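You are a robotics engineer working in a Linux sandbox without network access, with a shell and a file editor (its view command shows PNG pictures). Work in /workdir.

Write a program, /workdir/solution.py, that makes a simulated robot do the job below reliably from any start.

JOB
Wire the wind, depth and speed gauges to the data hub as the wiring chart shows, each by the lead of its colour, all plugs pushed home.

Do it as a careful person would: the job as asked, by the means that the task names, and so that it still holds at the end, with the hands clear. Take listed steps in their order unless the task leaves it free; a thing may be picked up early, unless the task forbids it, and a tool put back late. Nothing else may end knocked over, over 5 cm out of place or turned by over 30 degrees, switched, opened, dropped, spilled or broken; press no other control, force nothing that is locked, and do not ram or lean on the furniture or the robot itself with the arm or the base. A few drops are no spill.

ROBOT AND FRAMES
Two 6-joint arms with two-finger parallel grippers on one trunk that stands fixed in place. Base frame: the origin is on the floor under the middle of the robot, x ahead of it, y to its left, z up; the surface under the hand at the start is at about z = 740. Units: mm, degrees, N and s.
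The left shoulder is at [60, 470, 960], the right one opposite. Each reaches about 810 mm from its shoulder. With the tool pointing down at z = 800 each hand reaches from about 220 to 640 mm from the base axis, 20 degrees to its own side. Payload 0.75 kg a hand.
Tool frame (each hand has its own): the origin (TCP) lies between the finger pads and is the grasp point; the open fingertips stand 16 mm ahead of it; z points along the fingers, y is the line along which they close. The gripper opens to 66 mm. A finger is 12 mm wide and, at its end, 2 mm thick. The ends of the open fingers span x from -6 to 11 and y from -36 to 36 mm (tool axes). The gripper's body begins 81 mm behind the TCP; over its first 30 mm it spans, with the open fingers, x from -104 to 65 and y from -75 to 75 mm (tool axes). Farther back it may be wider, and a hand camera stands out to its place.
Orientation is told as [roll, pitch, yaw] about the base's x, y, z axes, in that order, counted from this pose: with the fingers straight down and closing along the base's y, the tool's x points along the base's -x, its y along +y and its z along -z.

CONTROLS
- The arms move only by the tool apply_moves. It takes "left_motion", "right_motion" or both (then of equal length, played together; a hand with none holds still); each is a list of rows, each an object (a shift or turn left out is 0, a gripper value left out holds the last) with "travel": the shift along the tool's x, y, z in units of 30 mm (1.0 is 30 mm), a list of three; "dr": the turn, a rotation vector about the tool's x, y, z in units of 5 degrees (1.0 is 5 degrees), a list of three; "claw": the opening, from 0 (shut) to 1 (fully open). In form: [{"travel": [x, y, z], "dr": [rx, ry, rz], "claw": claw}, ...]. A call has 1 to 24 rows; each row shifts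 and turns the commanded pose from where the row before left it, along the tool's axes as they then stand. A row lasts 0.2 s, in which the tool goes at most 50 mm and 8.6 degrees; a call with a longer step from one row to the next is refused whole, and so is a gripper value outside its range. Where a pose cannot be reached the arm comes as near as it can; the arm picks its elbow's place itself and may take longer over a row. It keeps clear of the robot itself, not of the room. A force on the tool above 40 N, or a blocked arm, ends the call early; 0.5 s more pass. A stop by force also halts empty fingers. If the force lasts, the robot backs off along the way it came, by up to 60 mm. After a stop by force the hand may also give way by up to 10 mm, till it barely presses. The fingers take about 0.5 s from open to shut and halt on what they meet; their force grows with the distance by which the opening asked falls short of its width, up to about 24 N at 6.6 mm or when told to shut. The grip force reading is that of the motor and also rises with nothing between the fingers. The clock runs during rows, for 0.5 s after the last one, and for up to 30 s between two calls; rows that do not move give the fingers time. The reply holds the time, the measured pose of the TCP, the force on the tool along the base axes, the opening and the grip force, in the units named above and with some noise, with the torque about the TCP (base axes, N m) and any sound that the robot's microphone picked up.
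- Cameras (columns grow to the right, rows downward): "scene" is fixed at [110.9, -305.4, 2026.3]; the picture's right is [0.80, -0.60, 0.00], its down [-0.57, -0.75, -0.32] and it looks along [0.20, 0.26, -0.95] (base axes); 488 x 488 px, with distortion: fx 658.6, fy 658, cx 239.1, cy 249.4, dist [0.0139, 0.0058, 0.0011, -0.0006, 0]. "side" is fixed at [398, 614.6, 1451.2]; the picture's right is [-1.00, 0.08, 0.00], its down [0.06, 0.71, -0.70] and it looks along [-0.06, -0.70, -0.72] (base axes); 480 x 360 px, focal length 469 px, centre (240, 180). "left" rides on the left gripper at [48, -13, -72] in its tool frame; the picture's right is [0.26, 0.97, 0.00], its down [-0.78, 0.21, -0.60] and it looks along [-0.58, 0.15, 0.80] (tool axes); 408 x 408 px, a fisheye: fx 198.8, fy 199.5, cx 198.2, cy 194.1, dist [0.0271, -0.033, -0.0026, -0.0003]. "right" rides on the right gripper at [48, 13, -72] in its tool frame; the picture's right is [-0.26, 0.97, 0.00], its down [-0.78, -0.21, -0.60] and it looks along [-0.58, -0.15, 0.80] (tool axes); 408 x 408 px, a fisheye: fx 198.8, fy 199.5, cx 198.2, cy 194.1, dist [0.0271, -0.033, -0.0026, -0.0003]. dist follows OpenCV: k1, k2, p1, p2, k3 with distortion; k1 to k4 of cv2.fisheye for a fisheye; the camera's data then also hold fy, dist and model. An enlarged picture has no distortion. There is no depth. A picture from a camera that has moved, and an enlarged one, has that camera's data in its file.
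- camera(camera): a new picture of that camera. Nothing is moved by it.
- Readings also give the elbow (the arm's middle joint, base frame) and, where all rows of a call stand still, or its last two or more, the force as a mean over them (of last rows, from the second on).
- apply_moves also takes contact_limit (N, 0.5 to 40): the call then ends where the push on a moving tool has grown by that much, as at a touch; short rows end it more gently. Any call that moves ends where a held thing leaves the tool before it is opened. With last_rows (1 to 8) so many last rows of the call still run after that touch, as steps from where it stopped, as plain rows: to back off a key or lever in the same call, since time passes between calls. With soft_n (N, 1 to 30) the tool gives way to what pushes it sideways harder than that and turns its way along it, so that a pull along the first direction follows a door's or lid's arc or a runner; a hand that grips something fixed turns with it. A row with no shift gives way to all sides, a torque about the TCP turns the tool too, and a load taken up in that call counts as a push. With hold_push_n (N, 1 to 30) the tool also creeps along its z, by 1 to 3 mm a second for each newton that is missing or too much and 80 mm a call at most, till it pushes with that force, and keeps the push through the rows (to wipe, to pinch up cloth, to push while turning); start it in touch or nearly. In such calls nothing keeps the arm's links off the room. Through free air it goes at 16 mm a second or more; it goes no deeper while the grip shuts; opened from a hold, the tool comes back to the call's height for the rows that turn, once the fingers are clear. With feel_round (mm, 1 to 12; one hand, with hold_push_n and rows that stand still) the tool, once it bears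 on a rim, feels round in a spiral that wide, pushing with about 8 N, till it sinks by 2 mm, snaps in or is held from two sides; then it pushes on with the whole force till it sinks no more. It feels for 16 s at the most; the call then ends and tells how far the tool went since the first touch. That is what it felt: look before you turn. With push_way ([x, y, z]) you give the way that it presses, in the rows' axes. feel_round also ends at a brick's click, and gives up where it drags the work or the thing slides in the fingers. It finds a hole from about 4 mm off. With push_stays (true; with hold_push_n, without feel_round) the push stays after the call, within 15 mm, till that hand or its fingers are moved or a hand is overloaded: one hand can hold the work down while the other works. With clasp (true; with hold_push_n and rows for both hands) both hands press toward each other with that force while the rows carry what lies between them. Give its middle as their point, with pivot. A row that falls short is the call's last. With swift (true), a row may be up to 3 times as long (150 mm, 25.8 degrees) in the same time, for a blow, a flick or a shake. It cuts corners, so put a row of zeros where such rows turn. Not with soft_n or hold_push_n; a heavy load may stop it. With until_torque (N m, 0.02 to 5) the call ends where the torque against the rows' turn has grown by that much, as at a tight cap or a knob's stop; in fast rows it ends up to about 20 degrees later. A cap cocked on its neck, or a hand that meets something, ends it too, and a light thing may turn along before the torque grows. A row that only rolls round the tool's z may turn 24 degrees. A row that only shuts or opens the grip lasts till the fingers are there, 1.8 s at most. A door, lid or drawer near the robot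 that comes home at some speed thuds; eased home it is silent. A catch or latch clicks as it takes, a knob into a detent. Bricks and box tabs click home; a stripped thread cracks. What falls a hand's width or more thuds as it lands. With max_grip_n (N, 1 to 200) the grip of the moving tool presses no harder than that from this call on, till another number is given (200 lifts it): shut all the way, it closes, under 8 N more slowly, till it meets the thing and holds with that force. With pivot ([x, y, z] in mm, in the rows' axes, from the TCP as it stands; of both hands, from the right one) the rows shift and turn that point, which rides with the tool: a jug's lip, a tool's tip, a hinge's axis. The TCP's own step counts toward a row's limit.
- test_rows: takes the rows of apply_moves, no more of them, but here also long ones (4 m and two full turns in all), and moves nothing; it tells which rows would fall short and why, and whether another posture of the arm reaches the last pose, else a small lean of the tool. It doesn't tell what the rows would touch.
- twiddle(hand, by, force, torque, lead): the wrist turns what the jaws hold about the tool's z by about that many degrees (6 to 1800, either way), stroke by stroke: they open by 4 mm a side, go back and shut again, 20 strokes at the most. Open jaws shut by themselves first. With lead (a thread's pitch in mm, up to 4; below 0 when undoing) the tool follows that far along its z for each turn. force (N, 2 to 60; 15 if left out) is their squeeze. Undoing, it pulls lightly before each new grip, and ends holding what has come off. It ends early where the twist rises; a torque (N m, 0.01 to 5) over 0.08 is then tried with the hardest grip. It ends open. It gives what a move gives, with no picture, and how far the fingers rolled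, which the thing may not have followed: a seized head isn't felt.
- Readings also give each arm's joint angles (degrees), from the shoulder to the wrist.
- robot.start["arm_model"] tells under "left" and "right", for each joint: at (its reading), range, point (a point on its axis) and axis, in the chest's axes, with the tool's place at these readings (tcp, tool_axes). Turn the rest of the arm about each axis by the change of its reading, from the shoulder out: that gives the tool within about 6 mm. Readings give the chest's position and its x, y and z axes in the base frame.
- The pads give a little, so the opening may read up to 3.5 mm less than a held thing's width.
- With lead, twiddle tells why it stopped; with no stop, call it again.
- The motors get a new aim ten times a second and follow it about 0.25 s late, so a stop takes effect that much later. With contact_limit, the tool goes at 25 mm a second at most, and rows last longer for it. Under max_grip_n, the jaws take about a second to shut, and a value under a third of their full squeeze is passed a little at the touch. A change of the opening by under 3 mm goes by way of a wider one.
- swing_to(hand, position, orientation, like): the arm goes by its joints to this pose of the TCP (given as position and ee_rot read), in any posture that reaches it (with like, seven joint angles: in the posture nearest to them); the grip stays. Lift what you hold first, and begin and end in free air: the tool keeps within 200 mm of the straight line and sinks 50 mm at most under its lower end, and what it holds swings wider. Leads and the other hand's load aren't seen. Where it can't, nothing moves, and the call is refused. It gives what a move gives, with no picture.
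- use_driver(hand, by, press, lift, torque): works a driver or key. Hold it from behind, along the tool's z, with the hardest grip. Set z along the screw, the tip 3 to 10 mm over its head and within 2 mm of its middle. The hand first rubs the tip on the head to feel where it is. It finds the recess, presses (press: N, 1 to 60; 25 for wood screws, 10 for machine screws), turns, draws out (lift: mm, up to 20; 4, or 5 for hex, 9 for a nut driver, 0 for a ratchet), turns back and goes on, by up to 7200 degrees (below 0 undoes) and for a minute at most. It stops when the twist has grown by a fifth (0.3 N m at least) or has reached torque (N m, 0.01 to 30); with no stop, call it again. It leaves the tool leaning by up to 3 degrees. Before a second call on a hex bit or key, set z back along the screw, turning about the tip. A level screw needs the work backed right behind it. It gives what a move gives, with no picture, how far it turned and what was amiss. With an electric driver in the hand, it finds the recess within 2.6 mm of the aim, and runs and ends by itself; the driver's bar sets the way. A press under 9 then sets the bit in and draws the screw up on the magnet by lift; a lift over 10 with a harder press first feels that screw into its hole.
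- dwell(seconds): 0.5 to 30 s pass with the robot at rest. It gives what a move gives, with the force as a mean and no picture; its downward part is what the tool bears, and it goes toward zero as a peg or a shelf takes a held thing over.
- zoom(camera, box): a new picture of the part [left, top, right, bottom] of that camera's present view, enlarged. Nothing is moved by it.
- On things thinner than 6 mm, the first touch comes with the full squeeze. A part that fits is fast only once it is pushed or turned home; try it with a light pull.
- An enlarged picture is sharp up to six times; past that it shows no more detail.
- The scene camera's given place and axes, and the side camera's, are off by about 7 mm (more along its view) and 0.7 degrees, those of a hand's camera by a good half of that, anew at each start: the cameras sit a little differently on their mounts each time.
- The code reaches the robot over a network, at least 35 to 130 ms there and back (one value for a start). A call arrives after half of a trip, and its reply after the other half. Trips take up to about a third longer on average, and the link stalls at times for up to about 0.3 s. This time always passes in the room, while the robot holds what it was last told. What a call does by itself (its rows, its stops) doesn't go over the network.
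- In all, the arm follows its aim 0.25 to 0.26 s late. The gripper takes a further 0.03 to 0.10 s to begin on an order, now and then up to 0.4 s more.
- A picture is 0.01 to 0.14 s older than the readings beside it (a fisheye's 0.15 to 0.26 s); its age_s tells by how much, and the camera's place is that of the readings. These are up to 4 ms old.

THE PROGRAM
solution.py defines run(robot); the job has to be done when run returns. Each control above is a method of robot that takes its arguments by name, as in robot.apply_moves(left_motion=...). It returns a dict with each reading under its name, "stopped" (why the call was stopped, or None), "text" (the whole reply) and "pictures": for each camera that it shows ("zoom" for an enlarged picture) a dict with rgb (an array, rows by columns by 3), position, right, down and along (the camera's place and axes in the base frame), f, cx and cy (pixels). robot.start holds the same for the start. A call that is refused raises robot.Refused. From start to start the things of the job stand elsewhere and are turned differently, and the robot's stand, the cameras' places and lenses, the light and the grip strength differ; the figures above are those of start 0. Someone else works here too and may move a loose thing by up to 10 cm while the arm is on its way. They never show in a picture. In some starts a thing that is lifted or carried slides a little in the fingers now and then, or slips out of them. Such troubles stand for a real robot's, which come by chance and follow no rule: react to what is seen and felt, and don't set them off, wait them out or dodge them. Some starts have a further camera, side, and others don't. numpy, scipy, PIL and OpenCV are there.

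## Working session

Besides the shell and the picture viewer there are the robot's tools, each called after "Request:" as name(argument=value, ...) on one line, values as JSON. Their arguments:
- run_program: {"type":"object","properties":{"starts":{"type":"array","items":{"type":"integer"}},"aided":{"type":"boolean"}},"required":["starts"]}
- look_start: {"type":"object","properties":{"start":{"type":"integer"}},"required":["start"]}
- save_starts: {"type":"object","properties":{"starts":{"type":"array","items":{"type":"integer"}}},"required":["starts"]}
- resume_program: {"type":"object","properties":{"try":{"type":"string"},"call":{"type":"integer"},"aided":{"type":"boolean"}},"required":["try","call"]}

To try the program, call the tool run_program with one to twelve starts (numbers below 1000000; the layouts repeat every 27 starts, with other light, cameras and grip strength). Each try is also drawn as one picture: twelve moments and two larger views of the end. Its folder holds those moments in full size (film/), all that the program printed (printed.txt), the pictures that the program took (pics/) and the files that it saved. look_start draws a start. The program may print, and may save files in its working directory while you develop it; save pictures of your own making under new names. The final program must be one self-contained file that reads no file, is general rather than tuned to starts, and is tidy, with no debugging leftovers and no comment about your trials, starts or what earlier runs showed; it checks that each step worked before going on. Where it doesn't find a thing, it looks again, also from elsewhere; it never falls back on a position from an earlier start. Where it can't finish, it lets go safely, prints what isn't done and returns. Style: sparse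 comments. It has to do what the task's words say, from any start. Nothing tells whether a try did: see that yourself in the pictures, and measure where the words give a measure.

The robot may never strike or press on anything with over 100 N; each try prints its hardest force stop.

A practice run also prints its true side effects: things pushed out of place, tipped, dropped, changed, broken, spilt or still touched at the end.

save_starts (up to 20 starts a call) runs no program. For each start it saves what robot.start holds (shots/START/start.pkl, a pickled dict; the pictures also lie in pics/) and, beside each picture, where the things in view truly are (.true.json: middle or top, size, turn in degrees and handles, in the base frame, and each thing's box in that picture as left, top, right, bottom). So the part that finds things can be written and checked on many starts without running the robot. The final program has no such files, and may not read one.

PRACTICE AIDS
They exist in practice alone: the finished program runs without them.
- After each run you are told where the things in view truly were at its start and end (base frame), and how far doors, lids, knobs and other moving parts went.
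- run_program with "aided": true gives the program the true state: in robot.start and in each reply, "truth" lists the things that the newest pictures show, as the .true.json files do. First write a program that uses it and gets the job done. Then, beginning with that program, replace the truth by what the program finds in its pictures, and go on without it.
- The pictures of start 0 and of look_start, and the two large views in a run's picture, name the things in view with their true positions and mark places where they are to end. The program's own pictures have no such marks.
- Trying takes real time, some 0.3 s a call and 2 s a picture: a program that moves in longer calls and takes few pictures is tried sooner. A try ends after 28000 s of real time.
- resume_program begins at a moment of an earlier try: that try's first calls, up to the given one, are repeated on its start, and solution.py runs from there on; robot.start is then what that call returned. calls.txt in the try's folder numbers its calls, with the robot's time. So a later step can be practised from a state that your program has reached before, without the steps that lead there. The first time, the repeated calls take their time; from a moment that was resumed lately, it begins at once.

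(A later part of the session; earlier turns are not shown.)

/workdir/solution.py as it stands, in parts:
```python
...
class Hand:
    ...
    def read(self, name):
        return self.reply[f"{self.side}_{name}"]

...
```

```bash
cd /workdir && cat dev/p2_arm.py
```

```text
# ---------------------------------------------------------------- the arms

class Chain:
    """An arm's kinematics, in the frame of its readings."""

    def __init__(self, start, side):
        model = start["arm_model"][side]
        chest = pose(start["chest position"], np.array(start["chest axes"], float).T)
        self.joints = np.flatnonzero(np.linalg.norm(model["axis"], axis=1) > 0.5)
        self.home = np.array(model["at"], float)[self.joints]
        self.limits = np.array(model["range"], float)[self.joints].T
        self.points = apply(chest, model["point"])[self.joints]
        self.axes = unit(np.array(model["axis"], float)[self.joints] @ chest[:3, :3].T)
        tool = Rotation.from_matrix(np.array(model["tool_axes"], float).T).as_matrix()
        self.tool = chest @ pose(model["tcp"], tool)

    def links(self, angles):
        """The joints' axes and points, and the tool's pose."""
        link, axes, points = np.eye(4), [], []
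        for rotation, axis, point in zip(turn(self.axes * (angles - self.home)[:, None]), self.axes, self.points):
            axes.append(link[:3, :3] @ axis)
            points.append(apply(link, point))
            link = link @ pose(point - rotation @ point, rotation)
        return axes, points, link @ self.tool

    def forward(self, angles):
        """The tool's pose, and how it changes with each joint."""
        axes, points, tool = self.links(angles)
        return tool, np.hstack([np.radians(np.cross(axes, tool[:3, 3] - points)), axes]).T

    def solve(self, target, angles):
        """The joint angles for a pose, next to the given ones; None if it is out of reach."""
        for _ in range(25):
            tool, slopes = self.forward(angles)
            miss = np.append(target[:3, 3] - tool[:3, 3], turn_vector(target[:3, :3] @ tool[:3, :3].T))
            if np.abs(miss).max() < 0.01:
                return angles
            step = np.linalg.solve(slopes.T @ slopes + 1e-3 * np.eye(6), slopes.T @ miss)
            angles = np.clip(angles + step * min(1, 25 / np.abs(step).max()), *self.limits)
        return None

    def stretch(self, target):
        """How far the wrist's middle lies from the shoulder for a pose."""
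        return np.linalg.norm(apply(target @ inv(self.tool), self.points[4]) - self.points[1])

    def ease(self, target):
        """By how many degrees a pose keeps clear of joint limits, straight joints and the trunk."""
        angles = self.solve(target, self.home)
        if angles is None:
            return -90.0
        room = np.minimum(angles - self.limits[0], self.limits[1] - angles).min()
        elbow = np.linalg.norm(self.links(angles)[1][2][:2])
        return min(room - 4, angles[2] - 38, angles[4] - 20, (elbow - TRUNK_CLEARANCE) / 3)

    def stations(self, angles, targets):
        """The targets, with stations before each wide turn that take the wrist round the way its joint allows."""
        start = self.forward(angles)[0]
        for end in targets:
            if np.linalg.norm(turn_vector(start[:3, :3].T @ end[:3, :3])) > 135:
                first, last = self.solve(start, angles), self.solve(end, self.home)
                for share in () if first is None or last is None else (1 / 3, 2 / 3):
                    rotation = self.forward(first + share * (last - first))[0][:3, :3]
                    yield pose((start + share * (end - start))[:3, 3], rotation)
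            yield (start := end)


def straight_path(start, targets, step):
    for end in targets:
        shift, rotation = end[:3, 3] - start[:3, 3], turn_vector(start[:3, :3].T @ end[:3, :3])
        count = int(max(np.linalg.norm(shift) / step, np.linalg.norm(rotation) / min(step, 5.0))) + 1
        for share in np.arange(1, count + 1) / count:
            yield pose(start[:3, 3] + share * shift, start[:3, :3] @ turn(share * rotation))
        start = end


def row_for(change):
    return {"travel": (change[:3, 3] / 30).tolist(), "dr": (turn_vector(change[:3, :3]) / 5).tolist()}


class Hand:
    """An arm with its gripper and camera, steered in the world frame."""

    def __init__(self, robot, side):
        self.robot, self.side = robot, side
        self.sign = 1 if side == "left" else -1
        self.chain = Chain(robot.start, side)
        self.reply = robot.start
        self.lens = robot.start["pictures"][side]
        self.mount = inv(self.read_pose()) @ View(self.lens).frame
        self.mount_shift = np.zeros(3)
        self.tilt, self.shift = self.trusted = np.eye(3), np.zeros(3)
        self.slack, self.push, self.lag = np.zeros((3, 6))
        self.heard_snap = False

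    def read(self, name):
        return self.reply[f"{self.side}_{name}"]

    def read_pose(self):
        return pose(self.read("position"), euler(self.read("ee_rot")) @ TOOL_DOWN)

    def to_world(self, reading):
        return pose(reading[:3, 3] + self.shift, self.tilt @ reading[:3, :3])

    def to_reading(self, world):
        return pose(world[:3, 3] - self.shift, self.tilt.T @ world[:3, :3])

    @property
    def pose(self):
        return self.to_world(self.read_pose())

    @property
    def width(self):
        return self.read("gripper_width")

    def ease(self, target):
        return self.chain.ease(self.to_reading(target))

    def wrist(self, target):
        return self.chain.solve(self.to_reading(target), self.chain.home)[-1]

    def near(self, target, margin):
        return self.chain.stretch(self.to_reading(target)) < 590 - margin

    def correct(self, change, views=()):
        """Takes in that the hand, and the views it has just taken, truly stand changed by this."""
        reading, truly = self.read_pose(), change @ self.pose
        self.tilt, self.shift = truly[:3, :3] @ reading[:3, :3].T, truly[:3, 3] - reading[:3, 3]
        for view in views:
            view.frame = change @ view.frame

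    def play(self, rows):
        for first in range(0, len(rows), 24):
            try:
                self.reply = self.robot.apply_moves(**{f"{self.side}_motion": rows[first:first + 24]})
            except self.robot.Refused as refusal:
                raise Trouble(f"a move was refused: {refusal}") from refusal
            self.heard_snap |= "snap" in self.reply["text"]
            if self.reply["stopped"]:
                self.slack, self.push, self.lag = np.zeros((3, 6))
                raise Trouble(f"the {self.side} hand was stopped: {self.reply['stopped']}")

    def angles(self):
        angles = self.chain.solve(self.read_pose(), np.array(self.read("joint angles"))[self.chain.joints])
        if angles is None:
            raise Trouble(f"the {self.side} arm is at the end of its reach")
        return angles

    def move(self, *targets, step=24.0, opening=None, rest=0, way=None, force=0.0):
        """Takes the TCP along straight lines, adding to each joint what its friction swallows.

        way is a direction in which the hand may meet something, and force a further push in it.
        The joints' aims then stay ahead of the hand, and the next free move takes that back.
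        """
        angles, slack, before = self.angles(), self.slack, self.push + self.lag
        aim = self.chain.forward(angles + slack + before)[0]
        push, lag = np.zeros((2, 6))
        if way is not None:
            slopes = self.chain.forward(angles)[1]
            push = force * way @ slopes[:3] / JOINT_STIFFNESS
            lag = self.lag - np.linalg.solve(slopes, np.append(way * (way @ slopes[:3] @ self.lag), np.zeros(3)))
        stations = self.chain.stations(angles, map(self.to_reading, targets))
        places = list(straight_path(self.read_pose(), stations, step))
        rows = []
        for count, place in enumerate(places, 1):
            wanted = self.chain.solve(place, angles)
            if wanted is None:
                raise Trouble(f"the way is out of the {self.side} arm's reach")
            moving = np.abs(wanted - angles) > JOINT_GRAIN
            slack = np.where(moving, np.sign(wanted - angles) * JOINT_PLAY, slack)
            angles = np.where(moving, wanted, angles)
            lead = before + (push + lag - before) * count / len(places)
            for goal in straight_path(aim, [self.chain.forward(angles + slack + lead)[0]], 45.0):
                rows.append(row_for(inv(aim) @ goal))
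                aim = goal
        if opening is not None:
            rows[0]["claw"] = opening / FULL_OPENING
        self.slack, self.push, self.lag = slack, push, lag
        self.play(rows + [{"travel": [0, 0, 0]}] * rest)
        if way is not None:
            self.lag = lag + angles - self.angles()
        elif np.linalg.norm(self.pose[:3, 3] - targets[-1][:3, 3]) > 35:
            raise Trouble(f"the {self.side} hand fell short")

    def grip(self, opening):
        self.play([{"claw": opening / FULL_OPENING}])

    def retreat(self):
        """Lets go and draws the hand up and toward its shoulder, whatever its posture."""
        self.grip(APPROACH_OPENING)
        now = self.read_pose()
        way = unit(unit(self.chain.points[1] - now[:3, 3]) + 2 * UP)
        self.play([{"travel": (0.5 * way @ now[:3, :3]).tolist()}] * 5)

    def view(self, data):
        reading = View(data).frame @ inv(self.mount)
        return View(data, self.to_world(reading) @ pose(self.mount_shift) @ inv(reading))

    def look(self):
        return self.view(self.robot.camera(camera=self.side)["pictures"][self.side])

    def zoom(self, box):
        return self.view(self.robot.zoom(camera=self.side, box=box)["pictures"]["zoom"])

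    def box(self, points):
        """The part of the camera's picture that holds the points."""
        whole = View(self.lens)
        whole.frame = self.pose @ pose(self.mount_shift) @ self.mount
        return whole.box(points)

    def find_fingertips(self, stations):
        """Finds how the camera sits on the hand, from the open fingertips: dark at every station."""
        across = np.array([0, self.width / 2, 0])
        box = self.box(apply(self.pose, cube(FINGERTIP, [12, 58, 8])))
        brightness = 0
        for station in stations:
            self.move(station, rest=2)
            view = self.zoom(box)
            brightness = np.maximum(brightness, cv2.GaussianBlur(view.rgb.max(2), (0, 0), 1.0))
        view.frame = self.mount
        pixels = np.argwhere(brightness < 0.6 * np.percentile(brightness, 70))[:, ::-1]
        rays = []
        for side in (across, -across):
            root, end = view.project(FINGERTIP + side + [[0, 0, -22] + 0.25 * side, [0, 0, 0]])
            near = pixels[np.linalg.norm(pixels - end, axis=1) < 1.5 * np.linalg.norm(root - end)]
            if not len(near):
                return False
            rays.append(view.ray(near[(near @ (end - root)).argmax()]))
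        depths = np.linalg.lstsq(np.stack([rays[0], -rays[1]], 1), 2 * across, rcond=None)[0]
        seen = view.eye + depths[:, None] * rays
        shift = FINGERTIP - seen.mean(0)
        if np.linalg.norm(shift) > 30 or np.abs(seen[0] - seen[1] - 2 * across).max() > 1.8:
            return False
        self.mount_shift = shift
        return True

    def panorama(self):
        """The camera's picture at three times its size, its half beyond the fingers made sharp tile by tile."""
        view = self.look()
        tile = np.array(view.rgb.shape[1::-1]) // 4
        view.rgb = cv2.resize(np.float32(view.rgb), None, fx=3, fy=3)
        view.focal, view.centre = 3 * view.focal, 3 * view.centre + 1
        for corner in list(np.ndindex(4, 2)) * tile:
            part = self.zoom([*corner.tolist(), *(corner + tile).tolist()])
            pixels = 3 * corner + np.indices(3 * tile).T
            colours, seen = part.sample(view.eye + 500 * view.ray(pixels))
            at = tuple(pixels[seen].T[::-1])
            lit = view.rgb[at].max(1) > 20
            view.rgb[at] = colours[seen] * (view.rgb[at][lit].sum() / (colours[seen][lit].sum() + 1))
        return view

    def look_down(self, panel):
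        """A sharp picture from high up, set right by the displays in it."""
        view = self.panorama()
        rough, eye = spot_panel(view, panel, (70, 70), lean=50), pose(view.eye)
        if rough is None:
            raise Trouble(f"the {self.side} hand doesn't see the gauges")
        skew = Rotation.align_vectors(*(unit(apply(frame, DISPLAYS) - view.eye) for frame in (rough, panel)))[0]
        rough = eye @ pose(rotation=skew.as_matrix()) @ inv(eye) @ panel
        seen, share = fit_displays([view], rough, eye, [6, 6, 6, 2, 2, 2])
        if share < 0.7:
            raise Trouble(f"the {self.side} hand doesn't see the gauges clearly")
        view.frame = panel @ inv(seen) @ view.frame
        return view

    def find_sockets(self, panel, view):
        """Corrects the hand's pose, however far off, by the rings in its view; tells whether it could."""
        seen = match_rings(view, panel)
        if seen is None:
            return False
        self.correct(panel @ inv(seen), [view])
        shares = self.sight_panel(panel, [view], (3, 2, 1, 1), [8, 8, 8, 3, 3, 3])
        self.trusted = self.tilt, self.shift
        return sum(share > 0.6 for share in shares.values()) >= 3

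    def fit_panel(self, guess, views, reaches, spread=SIGHT_SPREAD):
        """The panel's pose in the hand's views, and how well each ring showed."""
        pictures = [(view, paleness(view.rgb)) for view in views]
        seen, marks = fit_shape(guess, pose(self.pose[:3, 3]), spread, pictures, panel_outline, reaches, 15)
        return seen, ring_shares(marks)

    def sight_panel(self, panel, views, reaches, spread=SIGHT_SPREAD):
        """Corrects the hand's pose a little by the panel's edges in its views; tells how well each ring showed."""
        seen, shares = self.fit_panel(panel, views, reaches, spread)
        if max(shares.values()) > 0.3:
            self.correct(panel @ inv(seen), views)
        return shares

    def sight_ring(self, panel, views, y):
        """Corrects the hand's pose by one socket's ring, sought round its place; tells whether it showed."""
        best, needed = None, 0.35
        for up, aside in product((0, 5, -5), (0, 5, -5, 10, -10)):
            if needed < 0.85:
                seen, shares = self.fit_panel(panel @ pose([0, aside, up]), views, (6, 4, 2, 1, 1))
                if shares[y] > needed:
                    best, needed = seen, shares[y] + 0.15
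        if best is not None:
            self.correct(panel @ inv(best), views)
        return best is not None
```

```bash
cd /workdir && python3 dev/build.py p3_job && python3 - <<'E'
import ast,re
src=open('solution.py').read()
t=ast.parse(src)
names=set()
for n in ast.walk(t):
    if isinstance(n,(ast.FunctionDef,ast.ClassDef)): names.add(n.name)
for n in t.body:
    if isinstance(n,ast.Assign):
        for x in ast.walk(n.targets[0]):
            if isinstance(x,ast.Name): names.add(x.id)
    if isinstance(n,(ast.Import,ast.ImportFrom)):
        for a in n.names: names.add(a.asname or a.name)
for k in sorted(names):
    if len(re.findall(r'\b'+k+r'\b',src))<2 and k not in('run','__init__'): print('unused',k)
print(len(src.splitlines()))
E
python3 -m pyflakes solution.py 2>&1 | head; python3 dev/build.py p3_job wrap wrap2; cat dev/wrap.py dev/wrap2.py | head -120; cat dev/brief.sh
```

```text
1609
python3.13: No module named pyflakes


# ================================================================ DEV WRAPPER
import pickle as _pk, os as _os, time as _time, traceback as _tb, functools as _ft
np.set_printoptions(suppress=True, linewidth=220, precision=1)
_N = [0]; _STATE = {'t': 0, 'calls': 0, 'truth': None}
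_os.makedirs('dbg', exist_ok=True)
def _save(tag, obj):
    _N[0] += 1
    _pk.dump(obj, open(f'dbg/{_N[0]:04d}_{tag}.pkl', 'wb'))
    return _N[0]
def say(*a):
    with open('log.txt', 'a') as f: print(f"[{_STATE['calls']:3d} {_STATE['t']:4.0f}]", *a, file=f)
def fp(T): return f"{T[:3,3]} r{turn_vector(T[:3,:3])}"
def truth_plugs():
    return [(t['name'][0], t['centre'], round(wrap(t['yaw'] + 90)), t['tilt']) for t in (_STATE['truth'] or []) if 'plug' in t['name']]
class _Rec:
    def __init__(s, robot): s._r = robot; s.start = robot.start; s.Refused = robot.Refused; s.f = open('calls.pkl', 'wb'); _pk.dump(dict(robot.start), open('start.pkl', 'wb'))
    def __getattr__(s, name):
        def call(**kw):
            r = getattr(s._r, name)(**kw)
            _STATE['calls'] += 1; _STATE['t'] = r.get('time', _STATE['t']) or _STATE['t']
            if r.get('truth'): _STATE['truth'] = r['truth']
            _pk.dump((name, kw, r), s.f); s.f.flush()
            for l in (r.get('text') or '').split('\n'):
                if 'sound' in l.lower() or 'heard' in l.lower(): say('   SOUND', l)
            if r.get('stopped'): say('   STOP', r['stopped'])
            return r
        return call
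_fit0 = fit_shape
def fit_shape(frame, pivot, spread, pictures, outline, reaches, least_step):
    out, marks = _fit0(frame, pivot, spread, pictures, outline, reaches, least_step)
    _N[0] += 1
    if _STATE.get('mute'): return out, marks
    for k, ((view, _), (pts, hits)) in enumerate(zip(pictures, marks)):
        im = np.ascontiguousarray(np.uint8(np.clip(view.rgb[..., ::-1], 0, 255)))
        im = cv2.resize(im, None, fx=1.5, fy=1.5)
        for u, h in zip(view.project(apply(out, pts)), hits):
            if np.all(np.abs(u) < 2000): cv2.circle(im, tuple(int(v) for v in ((u + .5) * 1.5 - .5).round()), 1, (0, 255, 0) if h else (255, 0, 255), -1)
        if view.eye[2] < 1300: im = im[::-1, ::-1]
        cv2.imwrite(f"dbg/{_STATE['calls']:03d}_{_N[0]:03d}_{outline.__name__[:-8]}{k}.jpg", im, [1, 88])
    return out, marks
def _trace(cls, name, show=lambda r, *a, **k: r):
    f = getattr(cls, name)
    @_ft.wraps(f)
    def g(*a, **k):
        try: r = f(*a, **k)
        except Trouble as e:
            say(name, 'TROUBLE', e); _STATE['troubles'] = _STATE.get('troubles', 0) + 1; raise
        say(name, show(r, *a, **k))
        return r
    setattr(cls, name, g)
_trace(Hand, 'find_fingertips', lambda r, h, *a: f"{h.side} {r} {h.mount_shift}")

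_rel = lambda j, T: "({:.0f},{:.0f} h{:.0f})".format(*j.local(middle_of(T))[:2], heading_of(T))
_trace(Job, 'find_panel', lambda r, j: fp(r))
def _px(j, p):
    return tuple(int(v) for v in (((p - j.top.grid[0, 0]) @ j.top.frame[:3, :2]) / j.top.CELL).round()[::-1])
def _draw(j, marks=()):
    im = np.ascontiguousarray(np.uint8(np.clip(j.top.rgb[..., ::-1] * 180, 0, 255)))
    for p, col in [(p, (0, 255, 0)) for ps in j.loose.values() for p in ps] + list(marks):
        cv2.arrowedLine(im, _px(j, apply(p, [-35, 0, 0])), _px(j, apply(p, [10, 0, 0])), col, 1, tipLength=0.2)
    cv2.imwrite(f"dbg/top{_STATE['top']:03d}.png", im[::-1, ::-1])
def _sv(r, j):
    _STATE['top'] = _STATE['calls']; _draw(j)
    return ' '.join(c[0] + ':' + ''.join(_rel(j, p) for p in ps) for c, ps in sorted(j.loose.items()) if ps) + f" gaps { {y: round(float(g), 1) for y, g in j.gaps.items()} } z{j.top.eyes[0, 2]:.0f} {r}" + (" PROUD" if not all(map(j.is_home, j.gaps)) else '')
_trace(Job, 'take_stock', lambda r, j, v: _sv(r, j))
_g0 = Job.gap
def _g(j, v, y):
    r = _g0(j, v, y); _STATE.setdefault('gaps', {})[y] = r; return r
Job.gap = _g
_trace(Job, 'read_chart', lambda r, j: f"{r} " + ('OK' if r == _W else 'WRONG CHART'))
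_W = {55.0: "yellow", -137.5: "yellow", 0.0: "blue", 137.5: "blue", -55.0: "red", -237.5: "red"}
_trace(Hand, 'look_down', lambda r, h, *a: f"{h.side} eye {r.eye} was {(h.pose @ pose(h.mount_shift) @ h.mount)[:3, 3]}")
_trace(Hand, 'find_sockets', lambda r, h, *a: f"{h.side} {r} shift {h.shift} tilt {turn_vector(h.tilt)}")
_rw0 = read_wiring
def read_wiring(view, panel):
    try: return _rw0(view, panel)
    except Trouble as e:
        say('read_wiring TROUBLE', e); raise
_fd0 = fit_displays
def fit_displays(*a):
    r = _fd0(*a); say('   displays', round(r[1], 2), fp(r[0])); return r
def _gp(g): return f"pitch {np.degrees(np.arcsin(np.hypot(g[0,2], g[1,2]))):.0f}{' flip' if g[0,0] > 0 else ''}"
def _pl(r, j, c, p, y, aside, limit):
    if r is None: return f"NONE {c} {_rel(j, p)} -> {y} {aside} {limit}"
    h = r[1]
    _draw(j, [(h.pose, (255, 0, 255))] + ([(r[3], (255, 255, 255))] if r[3] is not None else []))
    return f"{c} {_rel(j, p)} -> {y}: {r[0].side} {_gp(r[2])} " + ('ASIDE ' if aside else '') + (f'CABLE{h.behind:.0f} ' if h.behind else '') + (f'cost {h.cost:.0f} open {h.opening:.0f} ' if h.cost else '') + (f"RELAY to {_rel(j, r[3])}" if r[3] is not None else f"roll {j.roll_for(r[0], r[2], y)}")
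_trace(Job, 'plan', _pl)
_trace(Job, 'locate', lambda r, j, h, c, p, g: f"{middle_of(r) - middle_of(p)} {wrap(heading_of(r) - heading_of(p)):.0f}")
_trace(Job, 'pick', lambda r, j, h, *a: f"width {h.width}")
def _sr(h, y, share):
    j = _STATE['job']
    return f"ring {share:.2f} tip {j.pin_tip(h, j.socket(y))} apex {apply(inv(j.held), FINGERTIP)} pitch {np.degrees(np.arcsin(j.held[2,0])):.1f} shift {h.shift} tilt {turn_vector(h.tilt)}"
_si0 = Job.sight
def _si(j, h, y):
    _STATE['y'] = y
    try: return _si0(j, h, y)
    except Trouble as e: say('sight TROUBLE', e); raise
Job.sight = _si
_fq0 = Hand.fit_panel
def _fq(h, *a):
    _STATE['mute'] = bool(_STATE.get('tries'))
    r = _fq0(h, *a); _STATE['mute'] = False
    if _STATE.get('tries') is not None: _STATE['tries'].append(r[1][_STATE['y']])
    return r
Hand.fit_panel = _fq
_sg0 = Hand.sight_ring
def _sg(h, p, v, y):
    _STATE['tries'] = t = []
    r = _sg0(h, p, v, y); _STATE['tries'] = None
    say('sight', _sr(h, y, max(t)), f"MULTI first {t[0]:.2f} n {len(t)}" if len(t) > 1 else '')
    return r
Hand.sight_ring = _sg
_sp0 = Hand.sight_panel
def _sp(h, *a):
    r = _sp0(h, *a)
    if len(a[1]) == 2: say('sight', _sr(h, _STATE['y'], r[_STATE['y']]))
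    return r
#!/bin/bash
# brief log of a run
grep -E "plan|TROUBLE|STOP|PROUD|pop|thud|hidden_plug|WRONG|recover|low plug|ASKEW|False|push_again|END|FAULT|seek_ring|MULTI|retreat|HOIST|DRAWN" runs/$1/log.txt | cut -c1-170
```

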